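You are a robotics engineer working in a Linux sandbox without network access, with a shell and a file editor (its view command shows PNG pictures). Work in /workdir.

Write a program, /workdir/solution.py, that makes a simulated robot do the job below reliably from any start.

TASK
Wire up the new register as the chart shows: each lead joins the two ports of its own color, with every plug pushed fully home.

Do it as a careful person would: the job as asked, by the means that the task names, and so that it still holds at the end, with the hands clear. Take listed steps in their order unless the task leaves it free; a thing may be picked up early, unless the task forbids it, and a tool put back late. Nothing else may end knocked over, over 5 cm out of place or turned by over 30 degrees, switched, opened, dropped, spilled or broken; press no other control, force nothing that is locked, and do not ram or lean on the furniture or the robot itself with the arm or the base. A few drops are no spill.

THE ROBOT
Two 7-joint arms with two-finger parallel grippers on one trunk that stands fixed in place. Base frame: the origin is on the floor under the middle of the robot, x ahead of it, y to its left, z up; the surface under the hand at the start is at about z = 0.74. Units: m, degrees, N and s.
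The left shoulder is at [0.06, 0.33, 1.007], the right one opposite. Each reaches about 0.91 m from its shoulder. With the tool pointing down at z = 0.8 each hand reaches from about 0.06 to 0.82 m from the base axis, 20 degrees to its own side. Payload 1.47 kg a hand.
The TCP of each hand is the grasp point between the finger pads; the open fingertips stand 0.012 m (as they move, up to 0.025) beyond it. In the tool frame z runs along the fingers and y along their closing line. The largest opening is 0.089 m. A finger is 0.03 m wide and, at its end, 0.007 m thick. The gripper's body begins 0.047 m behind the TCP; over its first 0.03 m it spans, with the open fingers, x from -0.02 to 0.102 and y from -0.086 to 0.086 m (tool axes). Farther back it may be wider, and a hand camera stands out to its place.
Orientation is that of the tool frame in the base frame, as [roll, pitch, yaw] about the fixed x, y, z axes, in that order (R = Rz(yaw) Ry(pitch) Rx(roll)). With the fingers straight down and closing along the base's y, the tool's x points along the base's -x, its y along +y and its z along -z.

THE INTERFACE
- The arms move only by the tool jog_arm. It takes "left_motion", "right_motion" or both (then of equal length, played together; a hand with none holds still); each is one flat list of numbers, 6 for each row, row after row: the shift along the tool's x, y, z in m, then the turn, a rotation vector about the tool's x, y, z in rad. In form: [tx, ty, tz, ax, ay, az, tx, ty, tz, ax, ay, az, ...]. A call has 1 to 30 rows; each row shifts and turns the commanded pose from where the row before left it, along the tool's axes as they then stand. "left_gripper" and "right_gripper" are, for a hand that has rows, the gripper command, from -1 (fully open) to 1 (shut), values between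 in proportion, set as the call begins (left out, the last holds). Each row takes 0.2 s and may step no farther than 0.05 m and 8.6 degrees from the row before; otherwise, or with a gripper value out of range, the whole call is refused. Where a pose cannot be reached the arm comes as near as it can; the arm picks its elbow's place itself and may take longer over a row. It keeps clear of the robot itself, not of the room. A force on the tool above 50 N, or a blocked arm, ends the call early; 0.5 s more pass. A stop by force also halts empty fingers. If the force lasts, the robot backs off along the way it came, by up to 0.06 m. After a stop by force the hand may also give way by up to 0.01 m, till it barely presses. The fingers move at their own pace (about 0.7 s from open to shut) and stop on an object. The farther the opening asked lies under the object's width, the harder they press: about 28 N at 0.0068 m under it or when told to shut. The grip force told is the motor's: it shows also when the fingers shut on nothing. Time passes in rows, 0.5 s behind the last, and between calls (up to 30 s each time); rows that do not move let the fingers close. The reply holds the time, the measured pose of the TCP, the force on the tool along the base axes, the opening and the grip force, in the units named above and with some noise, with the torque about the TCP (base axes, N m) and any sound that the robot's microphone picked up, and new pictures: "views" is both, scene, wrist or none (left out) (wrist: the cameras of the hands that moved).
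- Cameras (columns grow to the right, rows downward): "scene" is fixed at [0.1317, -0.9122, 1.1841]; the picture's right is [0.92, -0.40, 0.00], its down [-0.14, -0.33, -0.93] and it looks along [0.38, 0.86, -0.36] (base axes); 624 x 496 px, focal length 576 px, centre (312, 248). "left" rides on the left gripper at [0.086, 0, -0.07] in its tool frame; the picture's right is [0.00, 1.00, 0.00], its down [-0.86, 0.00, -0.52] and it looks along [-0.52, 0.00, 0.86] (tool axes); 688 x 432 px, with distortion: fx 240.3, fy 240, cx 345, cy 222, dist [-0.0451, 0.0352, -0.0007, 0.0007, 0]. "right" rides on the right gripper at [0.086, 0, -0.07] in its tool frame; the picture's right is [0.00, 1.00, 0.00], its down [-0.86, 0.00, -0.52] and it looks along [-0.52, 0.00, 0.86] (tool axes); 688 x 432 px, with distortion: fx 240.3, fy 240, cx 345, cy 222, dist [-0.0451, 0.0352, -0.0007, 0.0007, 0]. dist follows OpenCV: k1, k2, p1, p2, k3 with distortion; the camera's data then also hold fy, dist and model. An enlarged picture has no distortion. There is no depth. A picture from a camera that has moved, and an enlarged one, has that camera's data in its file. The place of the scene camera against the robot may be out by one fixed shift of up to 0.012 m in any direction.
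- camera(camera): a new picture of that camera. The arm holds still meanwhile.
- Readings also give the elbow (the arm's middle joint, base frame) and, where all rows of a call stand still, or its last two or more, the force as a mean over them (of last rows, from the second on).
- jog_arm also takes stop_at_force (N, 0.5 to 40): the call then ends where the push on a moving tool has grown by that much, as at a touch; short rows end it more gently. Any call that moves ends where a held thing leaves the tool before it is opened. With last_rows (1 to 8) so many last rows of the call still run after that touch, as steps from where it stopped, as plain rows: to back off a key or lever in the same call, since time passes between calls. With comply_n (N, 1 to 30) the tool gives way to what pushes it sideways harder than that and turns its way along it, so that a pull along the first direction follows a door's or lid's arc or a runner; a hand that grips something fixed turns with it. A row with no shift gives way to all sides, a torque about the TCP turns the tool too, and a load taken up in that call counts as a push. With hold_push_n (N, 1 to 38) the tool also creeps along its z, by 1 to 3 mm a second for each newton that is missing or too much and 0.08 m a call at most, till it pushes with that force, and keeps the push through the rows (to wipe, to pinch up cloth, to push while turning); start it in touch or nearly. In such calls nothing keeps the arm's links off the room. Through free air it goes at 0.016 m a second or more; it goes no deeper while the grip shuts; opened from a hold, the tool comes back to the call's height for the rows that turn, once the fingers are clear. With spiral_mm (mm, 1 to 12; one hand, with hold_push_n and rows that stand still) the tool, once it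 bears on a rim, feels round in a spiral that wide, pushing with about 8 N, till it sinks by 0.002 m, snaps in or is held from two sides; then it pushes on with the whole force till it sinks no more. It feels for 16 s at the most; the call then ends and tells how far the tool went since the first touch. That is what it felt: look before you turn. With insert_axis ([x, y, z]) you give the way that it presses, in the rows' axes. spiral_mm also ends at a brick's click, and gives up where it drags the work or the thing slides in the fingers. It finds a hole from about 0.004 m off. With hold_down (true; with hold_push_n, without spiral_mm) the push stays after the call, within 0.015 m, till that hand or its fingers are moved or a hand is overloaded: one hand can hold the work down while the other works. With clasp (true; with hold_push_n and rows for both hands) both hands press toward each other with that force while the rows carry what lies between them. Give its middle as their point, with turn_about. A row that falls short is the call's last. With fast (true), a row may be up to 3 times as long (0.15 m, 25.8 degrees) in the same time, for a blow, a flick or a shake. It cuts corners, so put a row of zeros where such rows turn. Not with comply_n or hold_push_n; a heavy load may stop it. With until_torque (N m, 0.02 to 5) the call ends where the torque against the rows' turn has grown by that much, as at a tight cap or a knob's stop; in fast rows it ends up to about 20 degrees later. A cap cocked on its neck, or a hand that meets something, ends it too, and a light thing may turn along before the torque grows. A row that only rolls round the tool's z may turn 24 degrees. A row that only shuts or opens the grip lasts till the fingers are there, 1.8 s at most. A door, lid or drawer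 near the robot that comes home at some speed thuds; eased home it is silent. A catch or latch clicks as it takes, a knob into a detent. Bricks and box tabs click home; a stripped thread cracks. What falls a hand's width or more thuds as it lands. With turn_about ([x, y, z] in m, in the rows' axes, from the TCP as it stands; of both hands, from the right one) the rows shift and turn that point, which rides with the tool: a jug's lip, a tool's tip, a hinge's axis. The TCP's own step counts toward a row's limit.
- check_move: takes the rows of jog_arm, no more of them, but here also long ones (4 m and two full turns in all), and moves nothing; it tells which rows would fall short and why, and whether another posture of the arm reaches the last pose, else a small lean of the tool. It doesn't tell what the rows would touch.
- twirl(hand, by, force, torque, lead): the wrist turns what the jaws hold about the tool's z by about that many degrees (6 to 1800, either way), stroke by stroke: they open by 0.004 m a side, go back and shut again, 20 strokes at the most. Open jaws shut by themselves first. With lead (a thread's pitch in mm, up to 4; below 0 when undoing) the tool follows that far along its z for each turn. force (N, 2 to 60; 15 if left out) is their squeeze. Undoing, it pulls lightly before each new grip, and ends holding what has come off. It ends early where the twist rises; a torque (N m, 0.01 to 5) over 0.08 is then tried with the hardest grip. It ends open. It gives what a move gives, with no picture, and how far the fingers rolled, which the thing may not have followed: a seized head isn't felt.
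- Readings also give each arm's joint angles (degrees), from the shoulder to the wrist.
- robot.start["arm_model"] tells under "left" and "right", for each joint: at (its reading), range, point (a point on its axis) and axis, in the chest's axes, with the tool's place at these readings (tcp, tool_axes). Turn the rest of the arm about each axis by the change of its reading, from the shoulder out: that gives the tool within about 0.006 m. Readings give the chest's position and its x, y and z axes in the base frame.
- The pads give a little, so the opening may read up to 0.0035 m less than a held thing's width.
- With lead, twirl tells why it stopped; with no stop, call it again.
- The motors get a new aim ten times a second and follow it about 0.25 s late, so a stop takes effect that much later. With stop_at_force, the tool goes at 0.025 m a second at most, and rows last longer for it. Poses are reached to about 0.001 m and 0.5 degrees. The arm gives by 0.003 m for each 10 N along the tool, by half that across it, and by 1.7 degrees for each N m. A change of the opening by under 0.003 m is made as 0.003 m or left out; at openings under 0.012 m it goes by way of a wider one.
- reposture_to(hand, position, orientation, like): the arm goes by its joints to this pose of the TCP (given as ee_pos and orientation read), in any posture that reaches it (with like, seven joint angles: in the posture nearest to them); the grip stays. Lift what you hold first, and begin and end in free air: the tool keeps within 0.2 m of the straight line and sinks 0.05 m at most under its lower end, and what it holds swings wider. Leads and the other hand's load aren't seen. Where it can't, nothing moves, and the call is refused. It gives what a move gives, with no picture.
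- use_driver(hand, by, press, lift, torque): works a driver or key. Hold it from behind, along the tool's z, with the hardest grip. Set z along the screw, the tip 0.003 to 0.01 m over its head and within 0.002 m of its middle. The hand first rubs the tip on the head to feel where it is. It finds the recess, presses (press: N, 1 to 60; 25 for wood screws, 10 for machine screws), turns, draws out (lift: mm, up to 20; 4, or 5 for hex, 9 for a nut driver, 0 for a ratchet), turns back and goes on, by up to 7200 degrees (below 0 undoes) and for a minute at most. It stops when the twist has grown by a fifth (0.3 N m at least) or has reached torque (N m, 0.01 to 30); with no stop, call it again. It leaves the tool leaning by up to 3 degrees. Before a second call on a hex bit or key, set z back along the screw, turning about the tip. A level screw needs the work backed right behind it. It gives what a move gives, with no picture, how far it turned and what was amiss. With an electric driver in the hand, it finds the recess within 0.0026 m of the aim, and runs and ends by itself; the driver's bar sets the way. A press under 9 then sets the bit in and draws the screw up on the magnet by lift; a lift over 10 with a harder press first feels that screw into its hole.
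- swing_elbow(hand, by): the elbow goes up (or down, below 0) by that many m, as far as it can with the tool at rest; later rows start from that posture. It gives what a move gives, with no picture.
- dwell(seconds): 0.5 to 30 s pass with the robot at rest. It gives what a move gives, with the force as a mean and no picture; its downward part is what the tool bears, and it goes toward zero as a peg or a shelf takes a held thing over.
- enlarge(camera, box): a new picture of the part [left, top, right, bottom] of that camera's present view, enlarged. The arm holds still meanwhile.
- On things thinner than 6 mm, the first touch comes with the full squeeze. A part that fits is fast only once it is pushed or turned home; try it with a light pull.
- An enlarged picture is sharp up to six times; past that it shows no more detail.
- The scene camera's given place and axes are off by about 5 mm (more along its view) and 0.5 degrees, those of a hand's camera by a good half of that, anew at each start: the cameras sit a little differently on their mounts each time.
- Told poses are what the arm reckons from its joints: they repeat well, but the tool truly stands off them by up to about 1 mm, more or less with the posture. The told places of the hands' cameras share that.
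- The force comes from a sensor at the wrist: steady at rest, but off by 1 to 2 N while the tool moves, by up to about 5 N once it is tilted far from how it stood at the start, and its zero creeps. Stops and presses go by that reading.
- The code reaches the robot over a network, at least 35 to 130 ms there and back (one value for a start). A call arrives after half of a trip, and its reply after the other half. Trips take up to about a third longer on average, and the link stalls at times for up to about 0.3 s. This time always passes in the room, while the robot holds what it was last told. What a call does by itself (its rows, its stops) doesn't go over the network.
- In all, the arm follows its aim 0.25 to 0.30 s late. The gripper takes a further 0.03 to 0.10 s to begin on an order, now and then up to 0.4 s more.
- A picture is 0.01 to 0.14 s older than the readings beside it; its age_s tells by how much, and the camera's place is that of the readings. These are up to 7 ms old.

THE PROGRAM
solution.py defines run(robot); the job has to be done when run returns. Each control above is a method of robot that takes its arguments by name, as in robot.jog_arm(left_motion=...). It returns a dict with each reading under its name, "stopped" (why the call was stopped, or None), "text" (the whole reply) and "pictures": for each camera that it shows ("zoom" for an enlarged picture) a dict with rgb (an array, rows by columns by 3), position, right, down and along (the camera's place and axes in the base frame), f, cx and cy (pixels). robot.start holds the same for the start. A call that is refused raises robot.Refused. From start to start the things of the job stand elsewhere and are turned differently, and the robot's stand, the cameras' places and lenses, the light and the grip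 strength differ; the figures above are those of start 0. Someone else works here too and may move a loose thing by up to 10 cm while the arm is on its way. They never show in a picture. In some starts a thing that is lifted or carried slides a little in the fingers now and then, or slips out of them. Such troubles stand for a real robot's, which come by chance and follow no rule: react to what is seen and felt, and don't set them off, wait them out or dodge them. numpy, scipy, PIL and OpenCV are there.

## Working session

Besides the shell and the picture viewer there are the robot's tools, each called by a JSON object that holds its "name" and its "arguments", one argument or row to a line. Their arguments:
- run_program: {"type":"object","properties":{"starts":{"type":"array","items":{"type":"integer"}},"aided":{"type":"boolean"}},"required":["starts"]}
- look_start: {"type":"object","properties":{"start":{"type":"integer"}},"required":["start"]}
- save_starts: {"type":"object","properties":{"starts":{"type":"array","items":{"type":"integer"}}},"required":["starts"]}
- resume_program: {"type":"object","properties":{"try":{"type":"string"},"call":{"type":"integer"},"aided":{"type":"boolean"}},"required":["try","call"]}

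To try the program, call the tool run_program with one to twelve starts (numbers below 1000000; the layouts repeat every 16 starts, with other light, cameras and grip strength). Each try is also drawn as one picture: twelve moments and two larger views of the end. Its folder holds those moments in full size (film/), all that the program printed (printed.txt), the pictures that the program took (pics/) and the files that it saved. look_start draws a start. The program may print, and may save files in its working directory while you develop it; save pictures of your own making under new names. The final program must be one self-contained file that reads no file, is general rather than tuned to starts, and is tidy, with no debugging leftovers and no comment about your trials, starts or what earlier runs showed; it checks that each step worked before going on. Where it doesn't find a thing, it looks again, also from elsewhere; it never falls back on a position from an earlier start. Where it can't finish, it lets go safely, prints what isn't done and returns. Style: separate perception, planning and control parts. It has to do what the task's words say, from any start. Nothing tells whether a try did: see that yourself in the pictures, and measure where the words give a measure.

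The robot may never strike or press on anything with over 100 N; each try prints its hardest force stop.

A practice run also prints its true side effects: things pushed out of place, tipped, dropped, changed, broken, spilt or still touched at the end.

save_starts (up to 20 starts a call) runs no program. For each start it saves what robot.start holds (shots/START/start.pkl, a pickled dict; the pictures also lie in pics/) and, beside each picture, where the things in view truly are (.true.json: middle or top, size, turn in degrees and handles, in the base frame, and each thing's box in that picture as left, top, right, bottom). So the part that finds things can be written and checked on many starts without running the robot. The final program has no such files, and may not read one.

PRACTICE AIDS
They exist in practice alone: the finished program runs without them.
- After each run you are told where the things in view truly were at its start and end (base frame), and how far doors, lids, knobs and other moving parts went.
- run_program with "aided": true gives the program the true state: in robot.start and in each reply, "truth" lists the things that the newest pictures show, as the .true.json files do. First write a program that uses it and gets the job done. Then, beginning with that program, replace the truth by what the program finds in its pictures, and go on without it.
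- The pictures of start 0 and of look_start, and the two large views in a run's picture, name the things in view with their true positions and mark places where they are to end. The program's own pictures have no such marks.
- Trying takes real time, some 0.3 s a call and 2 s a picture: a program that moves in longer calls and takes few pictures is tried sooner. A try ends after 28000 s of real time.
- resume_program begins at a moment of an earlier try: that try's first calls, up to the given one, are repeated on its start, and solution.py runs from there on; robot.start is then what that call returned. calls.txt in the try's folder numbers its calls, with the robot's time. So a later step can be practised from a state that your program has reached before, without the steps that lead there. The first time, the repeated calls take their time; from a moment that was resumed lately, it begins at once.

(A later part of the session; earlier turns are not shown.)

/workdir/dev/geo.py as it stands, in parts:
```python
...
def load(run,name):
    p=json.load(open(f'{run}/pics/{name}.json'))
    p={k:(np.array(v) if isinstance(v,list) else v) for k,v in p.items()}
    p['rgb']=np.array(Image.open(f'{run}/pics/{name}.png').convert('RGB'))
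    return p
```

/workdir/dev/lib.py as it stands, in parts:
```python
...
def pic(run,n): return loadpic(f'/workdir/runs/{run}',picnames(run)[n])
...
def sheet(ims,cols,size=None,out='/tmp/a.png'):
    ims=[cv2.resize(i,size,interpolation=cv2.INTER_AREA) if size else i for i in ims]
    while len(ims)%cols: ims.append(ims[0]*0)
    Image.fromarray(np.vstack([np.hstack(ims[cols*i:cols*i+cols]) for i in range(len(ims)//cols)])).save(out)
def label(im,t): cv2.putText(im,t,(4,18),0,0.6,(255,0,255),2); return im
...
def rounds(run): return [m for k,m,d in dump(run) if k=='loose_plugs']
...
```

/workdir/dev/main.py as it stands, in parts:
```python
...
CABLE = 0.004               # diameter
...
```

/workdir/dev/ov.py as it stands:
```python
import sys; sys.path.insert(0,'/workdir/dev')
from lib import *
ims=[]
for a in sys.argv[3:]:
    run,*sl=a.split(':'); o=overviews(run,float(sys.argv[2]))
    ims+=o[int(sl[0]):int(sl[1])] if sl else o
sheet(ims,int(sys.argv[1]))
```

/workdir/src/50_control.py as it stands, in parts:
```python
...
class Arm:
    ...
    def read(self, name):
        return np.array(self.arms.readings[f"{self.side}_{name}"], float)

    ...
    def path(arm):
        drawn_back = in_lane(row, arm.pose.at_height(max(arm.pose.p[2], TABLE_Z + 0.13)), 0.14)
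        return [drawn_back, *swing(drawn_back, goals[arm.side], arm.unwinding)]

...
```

```bash
cd /workdir; diff old/src_v7/40_plan.py src/40_plan.py | grep -v '^>' | head -220
```

```text
11c11
< TOW = (0.22, 0.06, 0.28)            # the far end of a tow: before, beyond and above the port
---
91a92
100c101
<         return self.width + SPARE_OPENING
---
180,181c181,182
< class Tow(Insertion):
<     """The way of a stray lead's first plug: up and past its port, to draw the whole lead out from under the others."""
---
183,186c184,185
<     def turning_point(self, end):
<         outward = np.sign(self.carrying_side)
<         place = self.port.pose.apply([-TOW[0], outward * TOW[1], TOW[2]])
<         return Pose(place, end.turned(60 * outward).R), 60 * outward
---
188,190c187,188
<     @property
<     def carrying_side(self):
<         return self.port.pose.local(self.start.p)[1] * -1
---
192,195c190,191
<     def carrying_path(self, row, lifted, end):
<         far, turned = self.turning_point(end)
<         first, above = in_lane(row, lifted), end.at_height(lifted.p[2])
<         return [first, *swing(first, far, self.carrying_turn + turned), *swing(far, in_lane(row, above), -turned), above, end]
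---
197,199c193,195
<     def key_poses(self):
<         far, turned = self.turning_point(self.end_pose(self.held))
<         return [(far, self.carrying_turn + turned), *super().key_poses()]
---
242c238
< BLOCKED = 2.0           # a grip that costs this much for what lies in its way is not tried
---
275c271
<     return [] if plug.is_hidden else [body_grip(plug, tilt=5), body_grip(plug, tilt=13, cost=0.4)]
---
289a286,291
327,328c329,337
< def outwardness(row, port):
<     return abs(row.local(port.pose.p)[1])
---
333,334c342
<     middle = np.mean([port.pose.p for port in of_colour(ports, plug.colour)], axis=0)
<     return np.sign(row.local(middle)[1]) * row.local(bend_of(plug))[1] < -0.1
---
343c351
< def insertion(plug, grip, port, ports, kind=Insertion):
---
345c353
<     job = kind(plug, grip, plug.pose, port.seat, turn_into(port, ports, plug.pose), port=port)
---
380,381c388,401
< def resting_places(row, plug, port, ports, tables):
<     """Free places near a plug, from which a hand could plug it in: (that job, the turn to get there)."""
---
395c415
<                 places.append((12 * clutter + 5 * distance + abs(turned) / 300 + 5 * max(0, x + 0.125), pose, turned))
---
421c441
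<         self.detours, self.rolls = Counter(), Counter()
---
428a449,450
437,438c459,464
<     def needs_towing(self, colour):
<         return colour in self.strays and not self.is_begun(colour)
---
441c467
<         """The port that is left; else for a stray lead the outer one; else the one on the plug's side of the loop."""
---
443,444d468
<         if plug.colour in self.strays:
<             return max(free, key=lambda port: outwardness(self.row, port))
447,448c471,474
<     def failure_cost(self, grip):
<         return 1.2 * sum(old.grip.is_near(grip) for old in self.failed)
---
451,453c477,478
<         kind = Tow if self.needs_towing(plug.colour) else Insertion
<         for grip in usable(self.row, plug, inserting_grips(plug)):
<             for job in with_hands(self.row, insertion(plug, grip, port, self.ports, kind)):
---
455c480
<                 yield grip.cost + self.failure_cost(grip) + 0.2 * failures, [job]
---
460,462c485,487
<             reachable = (place for place in resting_places(self.row, plug, port, self.ports, tables)[:12]
<                          if self.is_possible(place[0]))
<             return list(itertools.islice(reachable, 3))
---
472,473c497,509
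<         for grip in usable(self.row, plug, rolling_grips(plug) if plug.on_side else moving_grips(plug)):
<             yield self.MOVING_COST + grip.cost + self.failure_cost(grip) * (not plug.on_side), jobs(grip)
---
476c512
<         for grip in usable(self.row, plug, moving_grips(plug)):
---
481c517
<                 yield grip.cost + self.failure_cost(grip), with_hands(self.row, Haul(plug, grip, grip.spot, target, 0))
---
486,488c522,524
<         A lead with one plug in cannot slide off the table, so first plugs go first, into the outer ports. Second plugs
<         follow from the back to the front. Stray leads come last, each one whole: they have to be drawn out from under
<         the others, which hold still for that once they are plugged in.
---
491,492c527,528
<         if plug.colour in self.strays:
<             return cost + 12 * self.needs_towing(plug.colour)
---
499,500c535,536
<         is_inner = outwardness(self.row, port) < outwardness(self.row, mate_of(port, self.ports))
<         return cost + 2 * is_inner - 3 * depth
---
509c545,547
<             options = [*self.moving_options(plug, port, tables), *(() if plug.on_side else self.inserting_options(plug, port))]
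---
```

```bash
cd /workdir; grep -l spiral runs/*/log.txt runs/*/calls.txt 2>/dev/null | head; for r in runs/026_* runs/027_*; do echo -n "$(basename $r): "; python - $r <<'E'
import sys,re
L=open(sys.argv[1]+'/log.txt').read().split('choose_job:')[1:]
out=[]
for b in L:
    h=b.split('\n')[0]
    m=re.match(r' (\w+) ([a-z]+)\[.*?(SIDE|HIDDEN)? (body|CABLE).*-> (\w+)',h)
    if not m: out.append('-'); continue
    n=len(re.findall('push_home:',b)); sb=re.search(r'do_job: SETBACK (.*)',b)
    k={'Insertion':'','Tow':'T','PlugMove':'m','Lift':'L','Haul':'H'}[m.group(5)]+('r' if m.group(3)=='SIDE' else '')+('c' if m.group(4)=='CABLE' else '')
    s=sb.group(1) if sb else ''
    s='' if not s else '!'+next((v for kk,v in {'go in':'in','room':'room','side':'side','clean':'hold','held back':'back','slipped':'slip','came down':'down','longer':'gone','over it':'over'}.items() if kk in s),s)
    out.append(m.group(2)[0].upper()+k+(str(n) if n>1 else '')+s)
print(' '.join(out))
E
done; sed -n '/^def measure_held_plug/,$p' src/30_plugs.py
```

```text
runs/010_start0/log.txt
runs/023_start1/log.txt
runs/023_start15/log.txt
runs/023_start3/log.txt
026_start1: Y W R G W R Y OT Omc O Bmc Gmc Gmc G BT B!hold Bmc B
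026_start11: Y W R G W R Y G OT Omc!room Omc!down Omc!room Omc!down Omc!down Omc!room Omc!down Omc O BT!slip
026_start12: Y W R G W Y G R OT Omc O Bmc!down Bmc BT Bmc B
026_start13: Y R G W W Y R G OT O Bmc BT5!in BT!side Bmr Bmc Bmc BT!side Bmr BT!side
026_start3: Y R G W G W R Y Bm BT Bmc B Omc OT O
026_start4: Y W R G W R Y G OT Omc!room Omc O Bmc!back BT!back BT!hold Bmc BT!back Bmc BT!back
026_start8: Y R G W W R Y G BT Bmc B OT Omc O
026_start9: Y R G W G W R Y BT Bmc!back Bmc!room Bmc!room Bmc!room Bmc!room Bmc!room Bmc!room Bmc!room Bmc!room Bmc!room
027_start17: Y W R G W R Y BLc B!side B!side Bmr B4!in B Gmc!back G!down Gmc Bmc!gone Bmc!gone Gmc G Bm!gone Bm!gone
027_start19: Y W2 R G G Y W R BLc B!side B!side Bmr B OLc OLc O B O
027_start20: Y W R G R Y3 G Wmc W BLc B B OLc O6!in OLc O!side O!side Omr O!side Omr O!side Omr
027_start24: Y W G R W R Y G4 BLc B6!in B B6!in B6!in Bmc!down B6!in Bmc!down Bmc!down B4 OLc!slip OLc O O6!in
027_start25: Y W G R W R G2 Y6!in Y BLc!slip BLc B2 B OLc!back OLc!down OLc O6!in OLc Omc!room Omc!down O6!in O
027_start27: Y W R G W R Y G BLc B B OLc O6!in OLc O O5!in Omc O!side Omr O!side Omr O!side
027_start28: Y W R G W R Gmc G Y BLc B B OLc O!side O O!side Omr Omc!back Omc!down O!room Omc!back Omc!down
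027_start29: Y R W G W R Y G OLc O!hold Omc O O BLc!down BLc!back BLc BLc B B!down Bmc!hold Bmc!down Bmc!gone
def measure_held_plug(view, colour, expected):
    """The pose of the plug between the fingers, which may have slid from the expected one; or None."""
    shape, shade = SHAPES[colour], colour_shade(view, colour)

    def place(values):
        along, across, widening, lengthening = values
        return expected @ Pose(np.array([along, across, 0]), np.diag([1 + lengthening, 1 + widening, 1]))

    outline, ends = (body_outline(view, expected, (shape.width, shape.height)) for _ in range(2))
    ends.part(np.abs(ends.tangents[:, 1]) > 0.7)
    ends.part(np.abs(ends.points[:, 1]) > 0.003)
    trials = [(along, 0, 0, 0) for along in np.arange(-0.009, 0.0091, 0.0005)]
    start = best_placement(view, shade, ends, place, trials, 3)
    values, found = fit_outline(view, shade, outline, place, (0.004, 0.0005, 0.05, 0.01), (4, 3, 2), start)
    return place(values * (1, 1, 0, 0)) if found.mean() > 0.4 else None
```

```bash
cd /workdir; python dev/ov.py 4 0.37 026_start13:0:1 026_start13:8:9 026_start13:9:10 026_start13:12:13 026_start4:0:1 026_start4:8:9 026_start4:9:10 026_start4:12:13 026_start9:0:1 026_start9:8:9 026_start9:9:10 026_start9:10:11 026_start11:0:1 026_start11:8:9 026_start11:9:10 026_start11:17:18
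```

```text
(no output)
```

View /tmp/a.png

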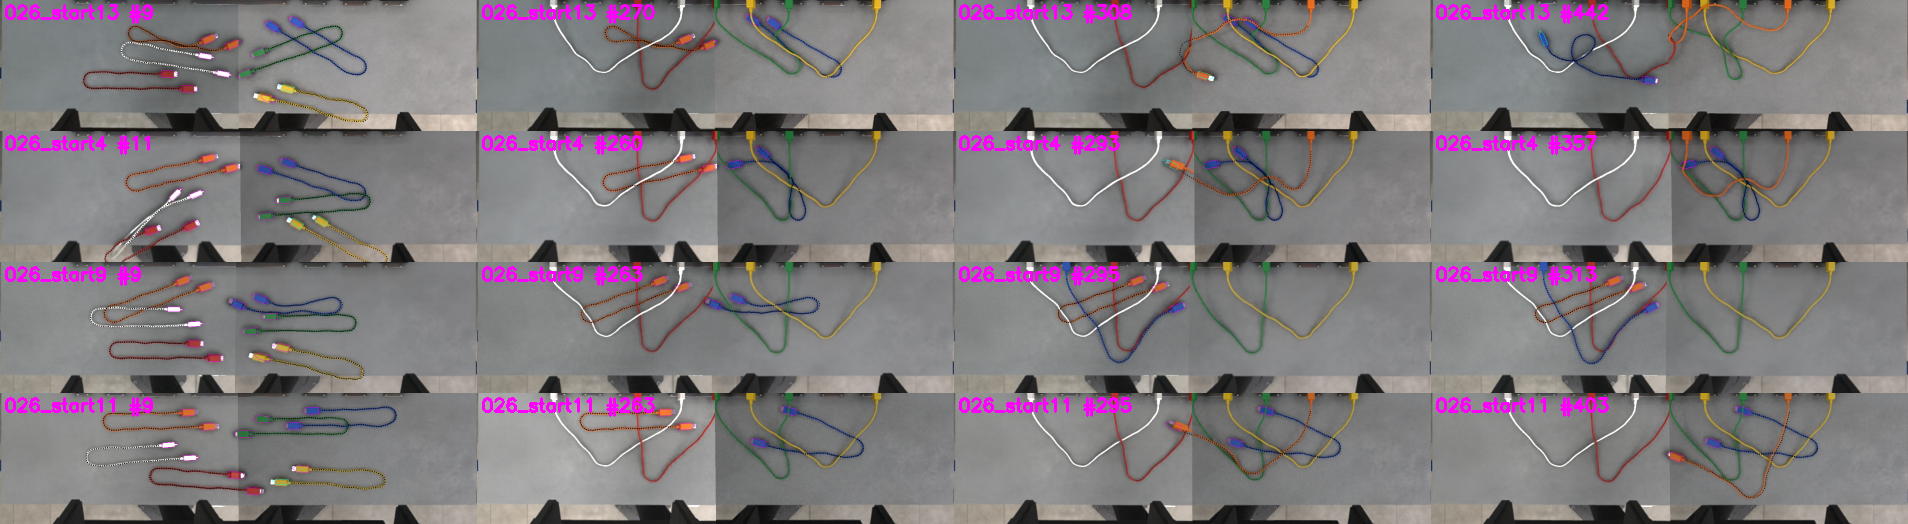

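```bash
cd /workdir; cat > /tmp/s1.py <<'E'
import sys; sys.path.insert(0,'/workdir/dev')
from lib import *
ims=[]
for run in sys.argv[1:]:
    L=open(f'/workdir/runs/{run}/log.txt').read().split('choose_job:')[1:]
    for b in L:
        h=b.split('\n')[0]
        if 'SIDE' in h or 'on its side' in b:
            ns=re.findall(r'#(\d+) enlarge',b)
            if ns:
                p=pic(run,int(ns[0]))['rgb']
                ims.append(label(np.ascontiguousarray(cv2.resize(p,(300,240),interpolation=cv2.INTER_AREA)),f"{run[4:]} #{ns[0]} {'ROLL' if 'SIDE' in h else ''}"))
sheet(ims,6)
E
python /tmp/s1.py 026_start13 027_start20 027_start27 027_start28 027_start17 027_start19
```

```text
(no output)
```

View /tmp/a.png

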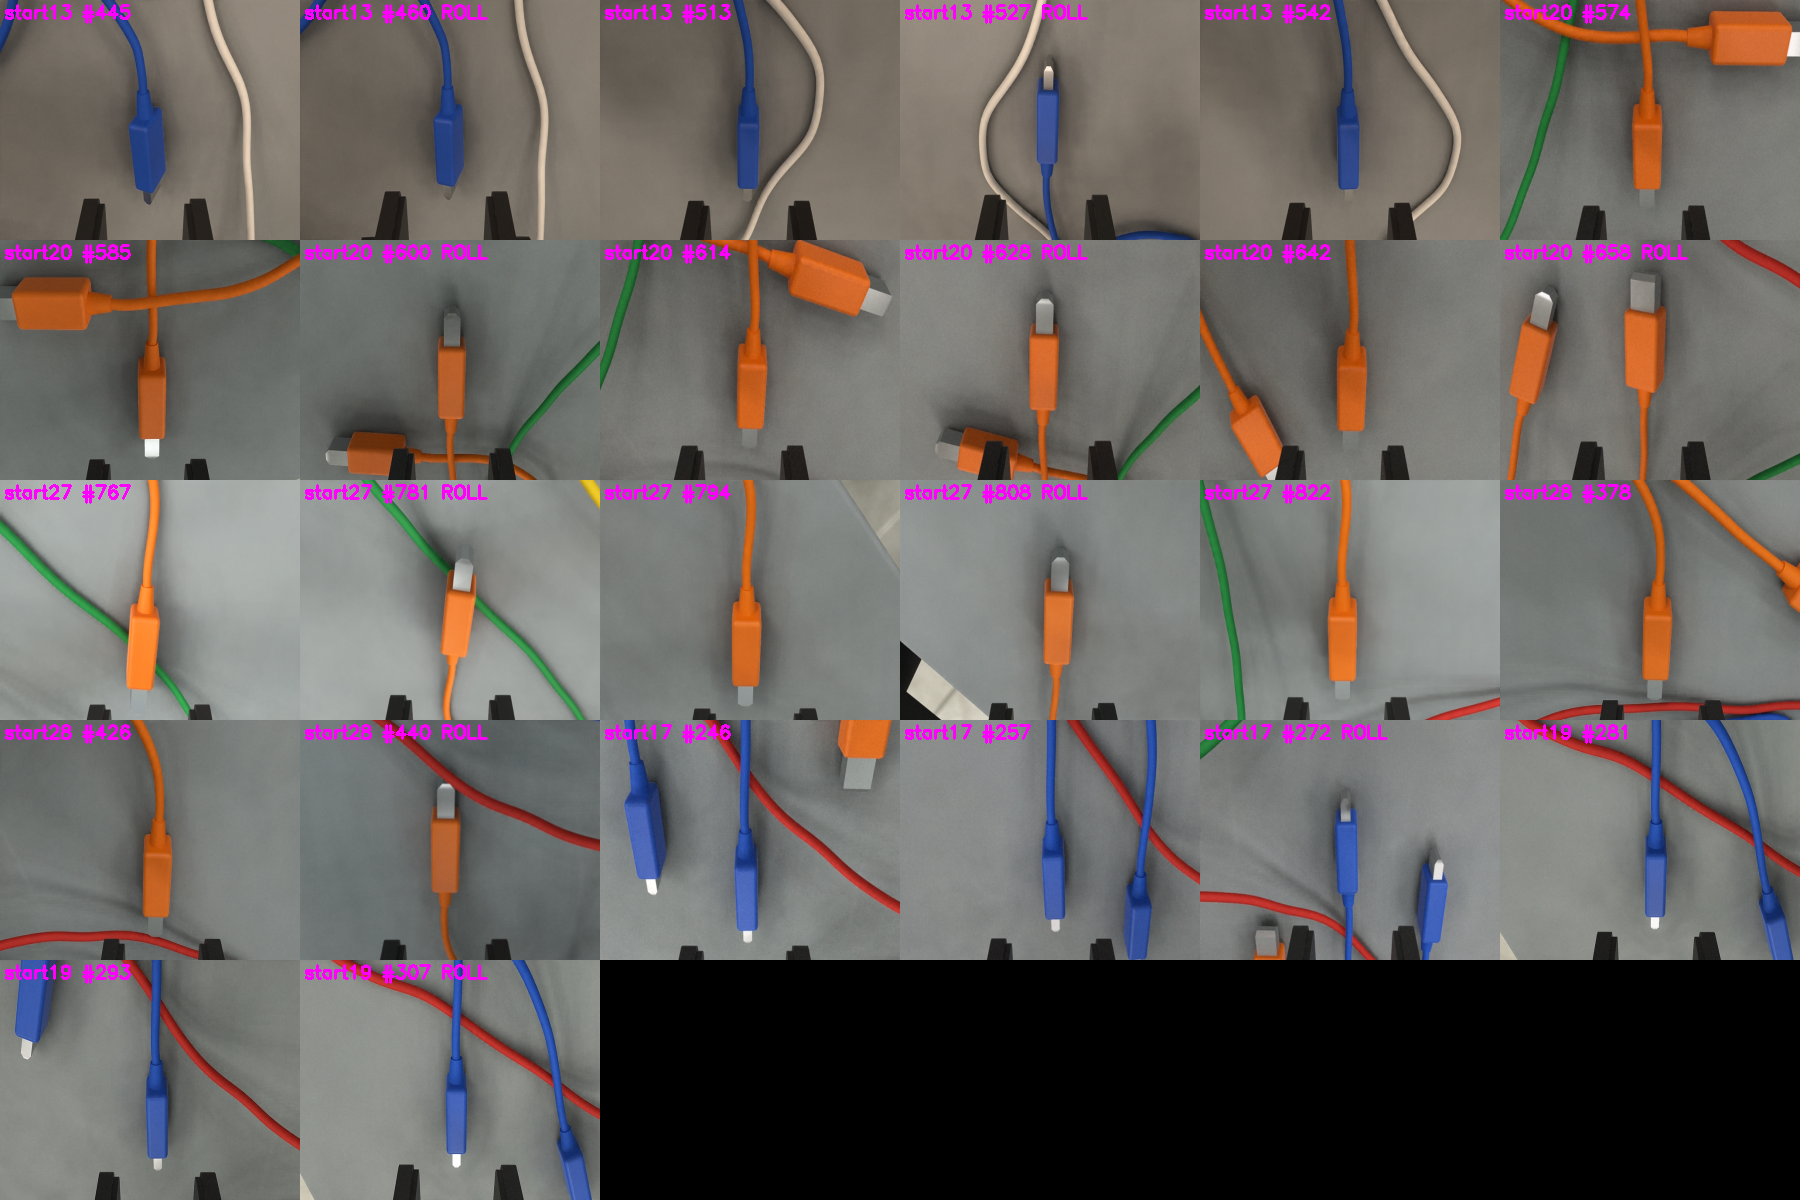

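```bash
cd /workdir; cat > /tmp/s2.py <<'E'
import sys; sys.path.insert(0,'/workdir/dev')
from lib import *
ims=[]
for run,n,side in (('027_start27',794,1),('027_start27',822,1),('027_start20',585,1),('027_start20',614,1),('026_start13',445,0),('026_start13',542,0)):
    m=max(r for r in rounds(run) if r<n)
    ims.append(label(np.ascontiguousarray(pic(run,m-1+side)['rgb'][40:400,20:660]),f'{run} #{m}'))
sheet(ims,3)
E
python /tmp/s2.py; awk '/#780 /,/#793 /' runs/027_start27/log.txt | cut -c1-170
```

```text
   #780 t1280.4 jog7 L [321.3, 499.0, 1006.7] [-180.0, -0.2, -0.3] F[-0.1, -0.3, -0.6] w88.8 q[-15.0, -34.0, -14.0, 140.0, -8.0, 73.0, -25.0] R [389.9, -134.4, 837.9] [-1
   #781 enlarge {'camera': 'right', 'box': [265, 133, 421, 264]} [(433, 688, 3)]
look_at_grip: orange[395.0, -138.0]h-8SIDE obs 0.44 moved [-0.4, -2.9, 1.5] [0.0, 0.0, -7.6] (0.3s)
   #782 t1281.6 jog1 R [389.3, -136.7, 807.4] [179.8, 0.2, -7.5] F[0.0, -0.1, -0.4] w26.5 {'right_gripper': 0.393}  
   #783 t1283.7 jog1 R [389.9, -136.8, 773.3] [-179.7, 0.1, -7.5] F[0.0, -0.1, -0.2] w26.5 {'stop_at_force': 4.0}  
   #784 t1284.9 jog2 R [389.9, -136.8, 773.6] [-179.9, -0.4, -7.5] F[-0.2, -0.1, 0.1] w14.0 q[-16.0, 9.0, 44.0, 147.0, -14.0, 27.0, 48.0] {'right_gripper': 1.0}  
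take_hold: w 0.014 z 0.7736 [5.0, 0.0, 24.5] [180.0, 0.0, -0.0] (0.0s)
   #785 t1288.1 jog2 R [390.2, -136.9, 838.3] [-179.9, -0.4, -7.5] F[-0.1, -0.2, -0.6] w14.0 q[-16.0, -6.0, 47.0, 146.0, 7.0, 39.0, 32.0] {'stop_at_force': 6.0}  
   #786 t1296.0 jog16 R [306.0, -122.5, 776.7] [-128.1, 0.2, -0.3] F[-0.6, 0.4, -0.4] w14.0 q[-9.0, 3.0, 23.0, 162.0, 92.0, 49.0, -71.0] {'stop_at_force': 6.0}  
   #787 t1297.2 jog2 R [305.8, -122.4, 776.7] [-128.1, 0.2, -0.3] F[-0.6, 0.4, -0.2] w23.9 q[-9.0, 3.0, 23.0, 163.0, 92.0, 48.0, -71.0] {'right_gripper': 0.461}  
   #788 t1299.3 jog1 R [305.5, -150.1, 798.1] [-128.1, 0.2, -0.3] F[-0.5, 0.5, -0.5] w23.9 {'stop_at_force': 12.0}  
do_job: OK (0.3s)
   #789 t1303.3 jog13 L [353.2, 224.5, 1009.3] [180.0, -16.0, 0.0] F[0.0, -0.5, -0.4] w88.8 q[-0.0, -49.0, 19.0, 152.0, 12.0, 60.0, 10.0] R [352.0, -318.0, 1008.4] [-179.
   #790 camera {'camera': 'left'} [(432, 688, 3)]
   #791 camera {'camera': 'right'} [(432, 688, 3)]
look_over_table:  (0.4s)
loose_plugs: orange[310.0, -85.0]h44SIDE filled w11 w11 y11 g11 g11 y11 o11 b11 r11 r11 b11 (0.2s)
   #792 check every row is in reach 0.6s
choose_job: left orange[310.0, -85.0]h44 body[307.0, -89.0] t5 c0.00 -> Insertion [537.0, -116.0]h-0 turns -136 -44 cost 0.22 (0.0s)
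   #793 t1309.3 jog22 L [305.2, -90.8, 831.9] [179.6, 5.0, -136.0] F[0.2, 0.0, -0.9] w26.7 q[28.0, 18.0, 35.0, 121.0, -21.0, 48.0, -60.0] R [321.0, -500.1, 1007.7] [179.9
```

View /tmp/a.png

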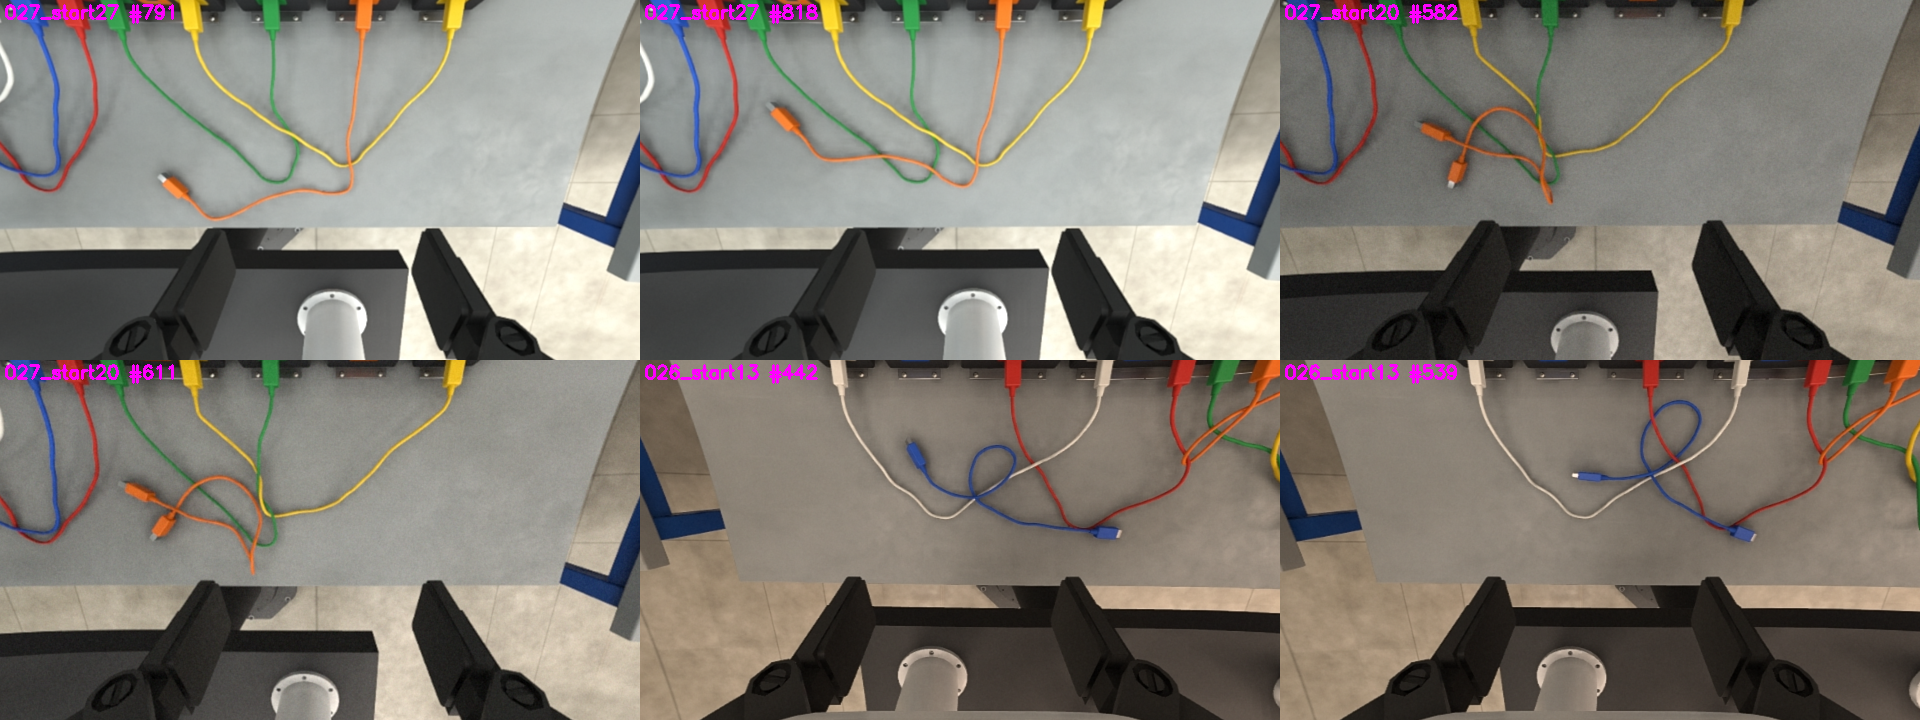

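```bash
cd /workdir; ls runs/026_start13/pics | sed -n 1,8p; ls runs/026_start13 ; f=$(ls runs/026_start13/pics/*.true.json 2>/dev/null | sed -n 20p); echo $f; [ -n "$f" ] && head -c 900 $f; f=$(ls shots/*/pics/*.true.json shots/*/*.true.json 2>/dev/null| head -1); python -c "
import json,sys
d=json.load(open('$f')); print(type(d)); 
L=d if isinstance(d,list) else d.get('things',d)
for t in L[:40]:
    if 'plug' in str(t.get('name')): print(t); break
"; cat /tmp/f1.py; cat /tmp/h2.py
```

```text
000_left.json
000_left.png
000_right.json
000_right.png
000_scene.json
000_scene.png
002_zoom.json
002_zoom.png
calls.txt
dump.pkl
film
film.png
log.txt
pics
printed.txt
solution.py

<class 'dict'>
{'name': 'white plug', 'centre': [0.426, 0.032, 0.746], 'size': [0.013, 0.013, 0.052], 'yaw': -166.0, 'tilt': 90, 'foot_top_z': [0.74, 0.753], 'box': [286, 166, 315, 179]}
import sys; sys.path.insert(0,'/workdir/dev')
from lib import *
# hover and held pictures of failed insertions
ims=[]
for run in sys.argv[1:]:
    L=open(f'/workdir/runs/{run}/log.txt').read().split('choose_job')
    for b in L:
        if 'did not go in' in b:
            ns=[int(x) for x in re.findall(r'#(\d+) enlarge',b)]; k=b.count('look_at_grip')
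            print(run,ns[k-1],b.split('\n')[0][:50],re.search(r'take_hold: w (\S+) z (\S+)',b).groups(),re.findall(r'measure_held_plug: (None|\[\S+)',b),[t for t in re.findall(r'push_home: False \w+ tip \[(\S+),',b)])
            for n in (ns[k-1],ns[k]):
                im=pic(run,n)['rgb']; h,w=im.shape[:2]; c=im[:,w//2-150:w//2+150]
                ims.append(label(np.ascontiguousarray(cv2.resize(c,(240,346))),f'{run[-2:]} #{n}'))
sheet(ims,8)
import sys; sys.path.insert(0,'/workdir/dev')
from lib import *
def meas(view,colour,expected):
    shape, shade = SHAPES[colour], colour_shade(view, colour)
    def place(v): return expected @ Pose(np.array([v[0],v[1],v[2]]), turn('y',v[3]))
    outline, ends = (body_outline(view, expected, (shape.width, shape.height)) for _ in range(2))
    ends.part(np.abs(ends.tangents[:, 1]) > 0.7)
    ends.part(np.abs(ends.points[:, 1]) > 0.003)
    trials = [(along, 0, 0, p) for along in np.arange(-0.009, 0.0091, 0.0005) for p in (0,)]
    start = best_placement(view, shade, ends, place, trials, 3)
    values, found = fit_outline(view, shade, outline, place, (0.004, 0.0005, 0.004, 10), (6,4, 3, 2), start)
    tip=expected.local(place(values).ahead(HALF_BODY+shape.tip).p)-[HALF_BODY+shape.tip,0,0]
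    return values,found.mean(),tip
for run in sys.argv[1:]:
    D=dump(run); S=[d for k,m,d in D if k=='survey'][0]; L=open(f'/workdir/runs/{run}/log.txt').read(); out=[]
    for k,n,d in D:
        if k=='measure_held_plug':
            side=re.search(rf"#{n} enlarge {{'camera': '(\w+)'",L).group(1); e=Pose(*d['expected'])
            v,f,tip=meas(View(pic(run,n),*S['cal'][side]),d['colour'],e)
            ok=re.search(r'push_home: (\w)',L[L.index(f'#{n} enlarge'):]).group(1)
            out.append(f"{side[0]}{d['colour'][0]}{ok} h{v[2]*1000:.1f} p{v[3]:.0f} t{tip[2]*1000:.1f}|")
    print(run,*out)
```

```bash
cd /workdir; python /tmp/f1.py 026_start13 027_start17 027_start20 027_start25 027_start27; grep -n spiral runs/023_start1/log.txt | cut -c1-260 | head -5
```

```text
026_start13 363 : left blue[393.0, -177.0]h-3 body[388.0, -177.0]  ('0.0185', '0.771') ['[-2.3,', '[0.4,', '[-0.2,', '[0.0,', '[-0.5,'] ['2.4', '2.7', '2.5', '2.8', '2.7']
027_start17 287 : left blue[436.0, -97.0]h-49 body[433.0, -93.0] t ('0.0181', '0.7706') ['[9.5,', '[1.2,', '[-2.0,', 'None'] ['22.5', '14.5', '15.3', '15.0']
027_start20 416 : right orange[345.0, -201.0]h113 body[347.0, -205 ('0.0171', '0.7708') ['[4.7,', '[-0.2,', '[-0.9,', '[-8.2,', '[-3.7,', '[0.4,'] ['5.4', '5.2', '22.2', '6.5', '3.3', '11.1']
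027_start25 251 : right yellow[334.0, -232.0]h99 body[335.0, -237. ('0.0167', '0.7675') ['[0.9,', '[-0.3,', '[-0.1,', '[0.6,', '[-1.3,', '[0.9,'] ['-2.1', '-2.1', '-2.2', '-2.5', '0.7', '0.8']
027_start25 521 : right orange[401.0, -63.0]h70 body[399.0, -67.0] ('0.0172', '0.7684') ['[7.0,', '[0.1,', '[-0.3,', '[0.5,', '[-0.2,', '[-0.3,'] ['5.6', '5.6', '5.7', '6.2', '5.7', '22.9']
027_start25 698 : right orange[443.0, -86.0]h65 body[441.0, -91.0] ('0.0167', '0.7669') ['[8.4,', '[-6.0,', '[0.9,', '[-7.9,', '[-0.1,', '[1.2,'] ['25.6', '19.2', '17.4', '12.9', '12.7', '10.6']
027_start27 374 : right orange[361.0, -68.0]h94 body[362.0, -73.0] ('0.0172', '0.7706') ['[7.0,', '[-0.7,', '[-0.0,', '[-0.2,', '[6.1,', '[8.8,'] ['6.4', '6.0', '22.6', '16.0', '18.2', '19.8']
027_start27 597 : left orange[320.0, -172.0]h97 body[321.0, -177.0 ('0.0168', '0.7665') ['[4.5,', '[-0.1,', '[4.9,', '[8.6,', 'None'] ['21.2', '21.1', '19.1', '19.0', '18.8']
85:   #63 t111.2 jog10 L [579.2, 326.4, 799.1] [-178.8, -0.1, 179.8] F[-1.1, 0.0, 0.0] w12.7 q[33.0, 28.0, -35.0, 116.0, 24.0, 44.0, 163.0] {'hold_push_n': 25, 'spiral_mm': 4, 'insert_axis': [-0.9957246873964039, -1.4013297972914761e-05, 0.09237070267655596]} 
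```

View /tmp/a.png

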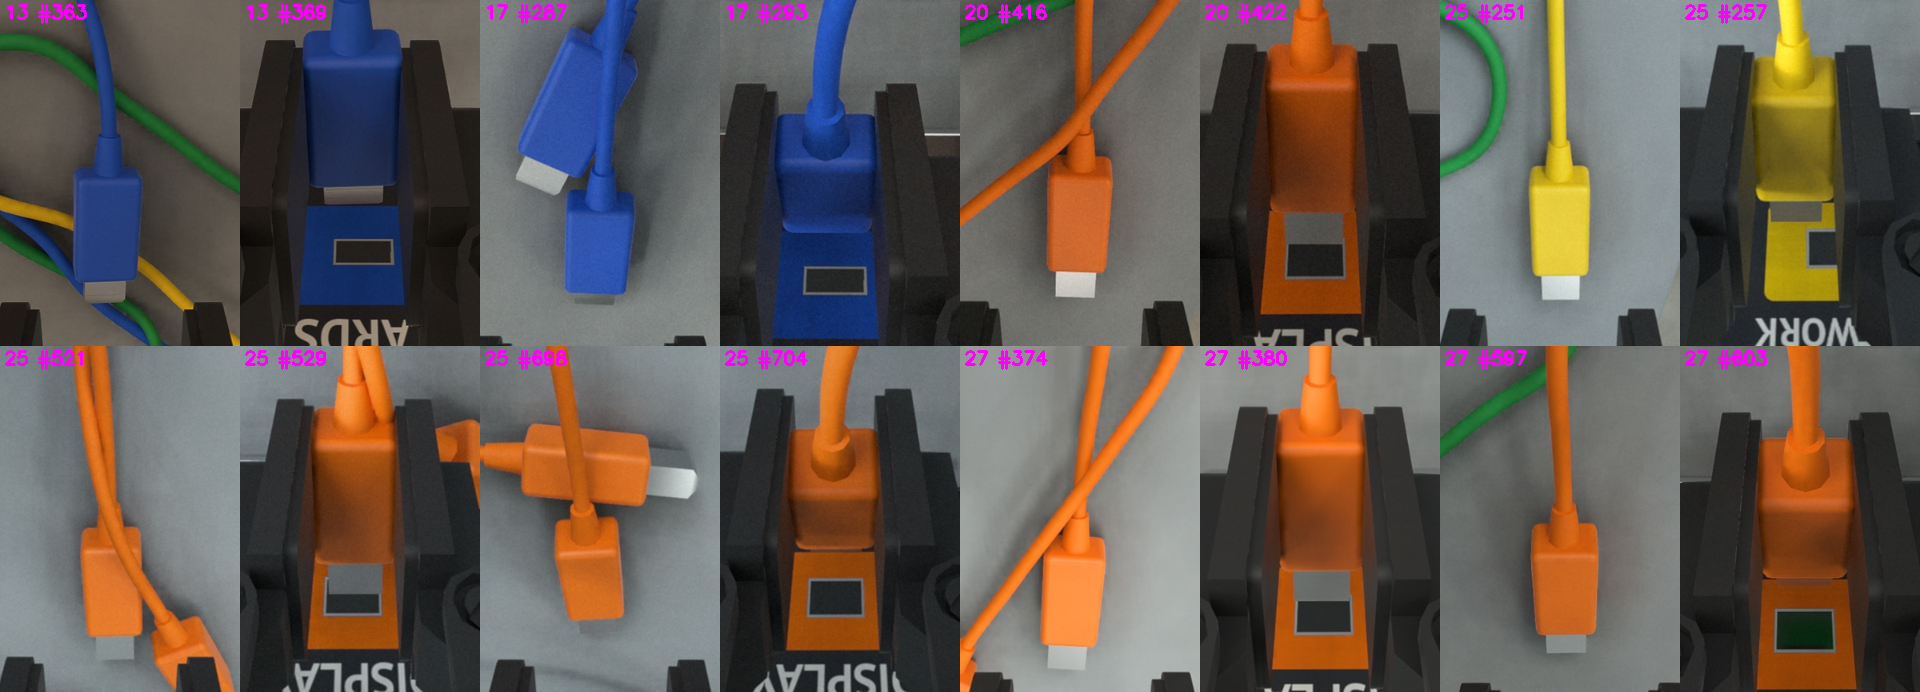

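```bash
cd /workdir; awk '/#251 /,/#275 /' runs/027_start25/log.txt | cut -c1-200 | grep -v "jog1 " | head -16; sed -n '/^def body_corners/,/^def find_plugs/p' src/30_plugs.py; sed -n 140,150p src/20_ports.py
```

```text
   #251 enlarge {'camera': 'right', 'box': [259, 126, 429, 261]} [(433, 688, 3)]
look_at_grip: yellow[334.0, -232.0]h100 obs 0.00 moved [-0.3, 0.6, -1.5] [0.0, 0.0, 0.3] (0.3s)
   #254 t433.0 jog2 R [334.5, -239.3, 767.5] [179.9, 4.9, -80.4] F[-0.4, -0.7, 0.0] w16.7 q[-17.0, -9.0, 38.0, 165.0, 26.0, 23.0, 76.0] {'right_gripper': 1.0}  
take_hold: w 0.0167 z 0.7675 [-5.1, -0.0, 21.0] [180.0, -5.0, 180.0] (0.0s)
   #255 t436.2 jog2 R [334.7, -239.3, 833.5] [-180.0, 4.9, -80.4] F[-0.2, -0.7, -0.5] w16.7 q[-14.0, -26.0, 33.0, 163.0, 28.0, 42.0, 75.0] {'stop_at_force': 6.0}  
   #256 t448.1 jog20 R [549.3, -219.8, 795.5] [180.0, 5.0, 179.7] F[-0.1, -0.4, -0.6] w17.2 q[-98.0, -59.0, 102.0, 120.0, 70.0, 62.0, 149.0] {'stop_at_force': 6.0}  
   #257 enlarge {'camera': 'right', 'box': [302, 229, 384, 361]} [(433, 688, 3)]
measure_held_plug: [0.9, 0.0, 0.0] [0.0, 0.0, 0.0] (0.0s)
measure_port: None at None (0.1s)
push_home: False yellow tip [-2.1, 0.3, 1.5] (0.0s)
   #266 enlarge {'camera': 'right', 'box': [303, 231, 384, 360]} [(433, 688, 3)]
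measure_held_plug: [-0.3, 0.1, 0.0] [0.0, 0.0, 0.0] (0.0s)
measure_port: None at None (0.1s)
push_home: False yellow tip [-2.1, -0.8, 1.9] (0.0s)
   #275 enlarge {'camera': 'right', 'box': [303, 230, 384, 359]} [(433, 688, 3)]
def body_corners(section, inset=0.0):
    halves = np.array([HALF_BODY, section[0] / 2, section[1] / 2]) - inset
    return np.array(list(itertools.product((-1, 1), repeat=3))) * halves


def body_outline(view, pose, section):
    """The silhouette of a plug's rounded body from this view, but for where its collar hides it."""
    corners = body_corners(section, BODY_ROUNDING)
    hull = corners[cv2.convexHull(view.project(pose.apply(corners)).astype(np.float32), returnPoints=False).ravel()]
    sides = list(zip(hull, np.roll(hull, -1, axis=0)))
    outline = Outline([(start, end, (0, 0, 0)) for start, end in sides], BODY_ROUNDING, spacing=0.0007)
    behind = np.linspace(-HALF_BODY, -HALF_BODY - 2 * COLLAR, 30)[:, None] * X
    collar = view.project(pose.apply(behind))
    distance = np.linalg.norm(outline.pixels(view, pose)[0][:, None] - collar, axis=2).min(1)
    return outline.part(distance > 0.0043 * view.focal[0] / view.depth(pose.p))


class TableMap:
    """One view laid out on the table, a millimetre a cell, with the places of each colour."""

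    CELL = 0.001
    LEVEL = 0.005
    OVERHANG = 0.045

    def __init__(self, view, row, ports):
        self.view = view
        depth, half_length = TABLE_DEPTH + self.OVERHANG, TABLE_HALF_LENGTH - 0.005
        self.frame = row @ Pose(np.array([-depth, -half_length, self.LEVEL]))
        cells = grid(np.arange(0, depth, self.CELL), np.arange(0, 2 * half_length, self.CELL))
        pixels = view.project(self.frame.apply(cells))
        rgb = sample(view.rgb, pixels)
        brightness = rgb.mean(2)
        self.seen = view.shows(pixels)
        self.grey = np.median(brightness[self.seen]) if self.seen.any() else 1.0
        self.seen &= rgb.max(2) > 0.45 * self.grey
        plain = self.seen & (np.ptp(rgb, axis=2) < 0.2 * brightness)
        filled = np.where(plain, np.maximum(brightness, 0.85 * self.grey), self.grey)
        grey = cv2.medianBlur(np.clip(filled, 1, 255).astype(np.uint8), 61).astype(np.float32)
        self.masks = {colour: mask * self.seen for colour, mask in colour_masks(rgb, grey).items()}
        self.masks["white"][:round(self.OVERHANG / self.CELL) + 2] = 0  # the floor
        self.masks["white"][-14:] = 0  # the devices' shiny feet
        self.range = np.linalg.norm(self.frame.apply(cells) - view.origin, axis=2) + ~self.seen
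        self.row, self.seated = row, [port for port in ports if port.filled]
        self.loose = np.ones(self.seen.shape, bool)
        for port in self.seated:
            self.loose &= ~self.body_mask(port.seat, (FLAT.width, SQUARE.height), 0.005)

    def clutter(self):
        return np.max(list(self.masks.values()), axis=0)

    def others(self):
        """For each colour, the places of all the others."""
        return {colour: np.max([self.masks[name] for name in SHAPES if name != colour], axis=0) for colour in SHAPES}

    def cells(self, points):
        """The map's (column, row) where the view shows these points."""
        rays = points - self.view.origin
        reach = (self.frame.p[2] - self.view.origin[2]) / rays[..., 2:]
        return self.frame.local(self.view.origin + reach * rays)[..., 1::-1] / self.CELL

    def body_mask(self, pose, section, margin):
        """The cells that a plug's body, grown by a margin, covers in the view."""
        corners = self.cells(pose.apply(body_corners(section, -margin))).round().astype(np.int32)
        return cv2.fillConvexPoly(np.zeros(self.seen.shape, np.uint8), cv2.convexHull(corners), 1) > 0

    def at(self, layer, points):
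        cells = self.cells(points)
        return ndimage.map_coordinates(layer, [cells[..., 1], cells[..., 0]], order=0)

    def overhung(self, points, colour):
        """The share of these points that other leads pass over, on their way down from their ports."""
        depth = -self.row.local(points)[..., :1]
        raised = points * (1, 1, 0) + (PORT_Z - (PORT_Z - TABLE_Z) * ramp(depth, 0.04, 0.14)) * Z
        layers = [self.at(self.masks[port.colour], raised) for port in self.seated if port.colour != colour]
        return np.mean((np.max(layers, axis=0) > 0.5) & (depth[..., 0] < 0.125)) if layers else 0.0

    def place_of(self, cell):
        return self.frame.apply(np.r_[cell, 0] * self.CELL)


def map_table(views, row, ports):
    """The maps of two views, each filled in where the other one sees much better."""
    tables = [TableMap(view, row, ports) for view in views]
    for table, other in zip(tables, tables[::-1]):
        for colour, mask in table.masks.items():
            np.copyto(mask, other.masks[colour], where=other.range < table.range - 0.12)
    return tables


def nearest_table(tables, point):
    return min(tables, key=lambda table: np.linalg.norm(table.view.origin - point))


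def plug_template(width, heading):
    """Weights for a plug's own colour, 2 mm a cell: for it on the body and the tail, against it all round."""
    cells = Pose(np.zeros(3), turn("z", heading)).local(grid(*[(np.arange(86) - 42.5) * TableMap.CELL] * 2))
    along, across = cells[..., 0], np.abs(cells[..., 1])
    body = (np.abs(along) < HALF_BODY - 0.001) & (across < width / 2 - 0.001)
    tail = (along < -HALF_BODY - 0.003) & (along > -0.040) & (across < 0.0022)
    nose = (along > HALF_BODY + 0.006) & (along < 0.040) & (across < 0.004)
    flank = (np.abs(along) < HALF_BODY + 0.012) & (across > width / 2 + 0.002) & (across < width / 2 + 0.008)
    shoulder = (np.abs(np.abs(along) - HALF_BODY - 0.007) < 0.004) & (across > 0.005) & (across < width / 2 + 0.002)
    inside = body / body.sum() + 0.5 * tail / tail.sum()
    outside = 0.4 * nose / nose.sum() + 0.6 * flank / flank.sum() + 0.5 * shoulder / shoulder.sum()
    return 4 * halved(inside), 4 * halved(outside)


def halved(layer):
    return cv2.resize(layer.astype(np.float32), None, fx=0.5, fy=0.5, interpolation=cv2.INTER_AREA)


HEADINGS = np.arange(0, 360, 8)
TEMPLATES = {shape: [plug_template(shape.width, heading) for heading in HEADINGS] for shape in (FLAT, SQUARE, BARREL)}


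def match_plug(table, colour, own, allowed, cell):
    """The score and the pose of the best fit of a plug near this cell of the map."""
    search, reach = 16, 16 + 43
    window = tuple(slice(index, index + 2 * reach) for index in cell)
    own, allowed = (halved(np.pad(layer, reach)[window]) for layer in (own, allowed))
    scores = np.array([cv2.matchTemplate(allowed, inside, cv2.TM_CCORR) - cv2.matchTemplate(own, outside, cv2.TM_CCORR)
                       for inside, outside in TEMPLATES[SHAPES[colour]]])
    k, *shift = np.unravel_index(np.argmax(scores), scores.shape)
    return scores.max(), Pose(table.place_of(cell + 2 * np.array(shift) - search - 0.5), table.frame.turned(HEADINGS[k]).R)


def plug_candidates(table, colour):
    """Scores and rough poses of what looks like a loose plug of this colour, even if a cable crosses it."""
    own = table.masks[colour] * table.loose
    allowed = np.maximum(own, 0.6 * table.others[colour])
    thick = cv2.GaussianBlur(own, (0, 0), 4.0)
    peaks = np.argwhere((thick == cv2.dilate(thick, np.ones((21, 21)))) & (thick > 0.62))
    peaks = sorted(peaks, key=lambda cell: -thick[tuple(cell)])
    spots = [cell for k, cell in enumerate(peaks) if all(np.linalg.norm(cell - other) > 8 for other in peaks[:k])]
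    return [match_plug(table, colour, own, allowed, cell) for cell in spots[:10]]


def refine_plug(table, colour, rough):
    """Fits the body's silhouette, lying flat and lying on its side. Returns the better plug, or None."""
    view, shade = table.view, colour_shade(table.view, colour)
    scale = view.focal[0] / view.depth(rough.p)
    fits = []
    for on_side in (False,) if SHAPES[colour].is_round else (False, True):
        section = Plug(colour, rough, on_side).section
        rest = rough.at_height(TABLE_Z + section[1] / 2)
        rest = Pose(view.on_plane(view.project(rough.p), rest.p, Z)[0], rough.R)

        def place(values):
            return rest @ Pose(np.r_[values[:2], 0], turn("z", values[2]))

        outline = body_outline(view, rest, section)
        reaches = np.maximum(np.array([0.004, 0.002, 0.001]) * scale, 2)
        values, _ = fit_outline(view, shade, outline, place, (0.004, 0.004, 8), reaches)
        offsets, _ = edge_offsets(shade, *outline.pixels(view, place(values)), reaches[1])
        misfit = np.mean(np.minimum(np.abs(offsets) / scale, 0.002)) + 0.0002 * on_side
        fits.append((misfit, Plug(colour, place(values), on_side, table)))
    misfit, plug = min(fits, key=lambda fit: fit[0])
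    return plug if misfit < 0.0014 else None


def find_plugs(tables, colour, wanted):
    start = best_placement(view, shade, outline, place, itertools.product(steps, steps, [0.0]), 2.5)
    values, found = fit_outline(view, shade, outline, place, (0.004, 0.004, 0.01), (4, 3, 2), start)
    return place(values * (1, 1, 0)) if found[2:].mean() > 0.45 and found[:2].max() > 0.5 else None
```

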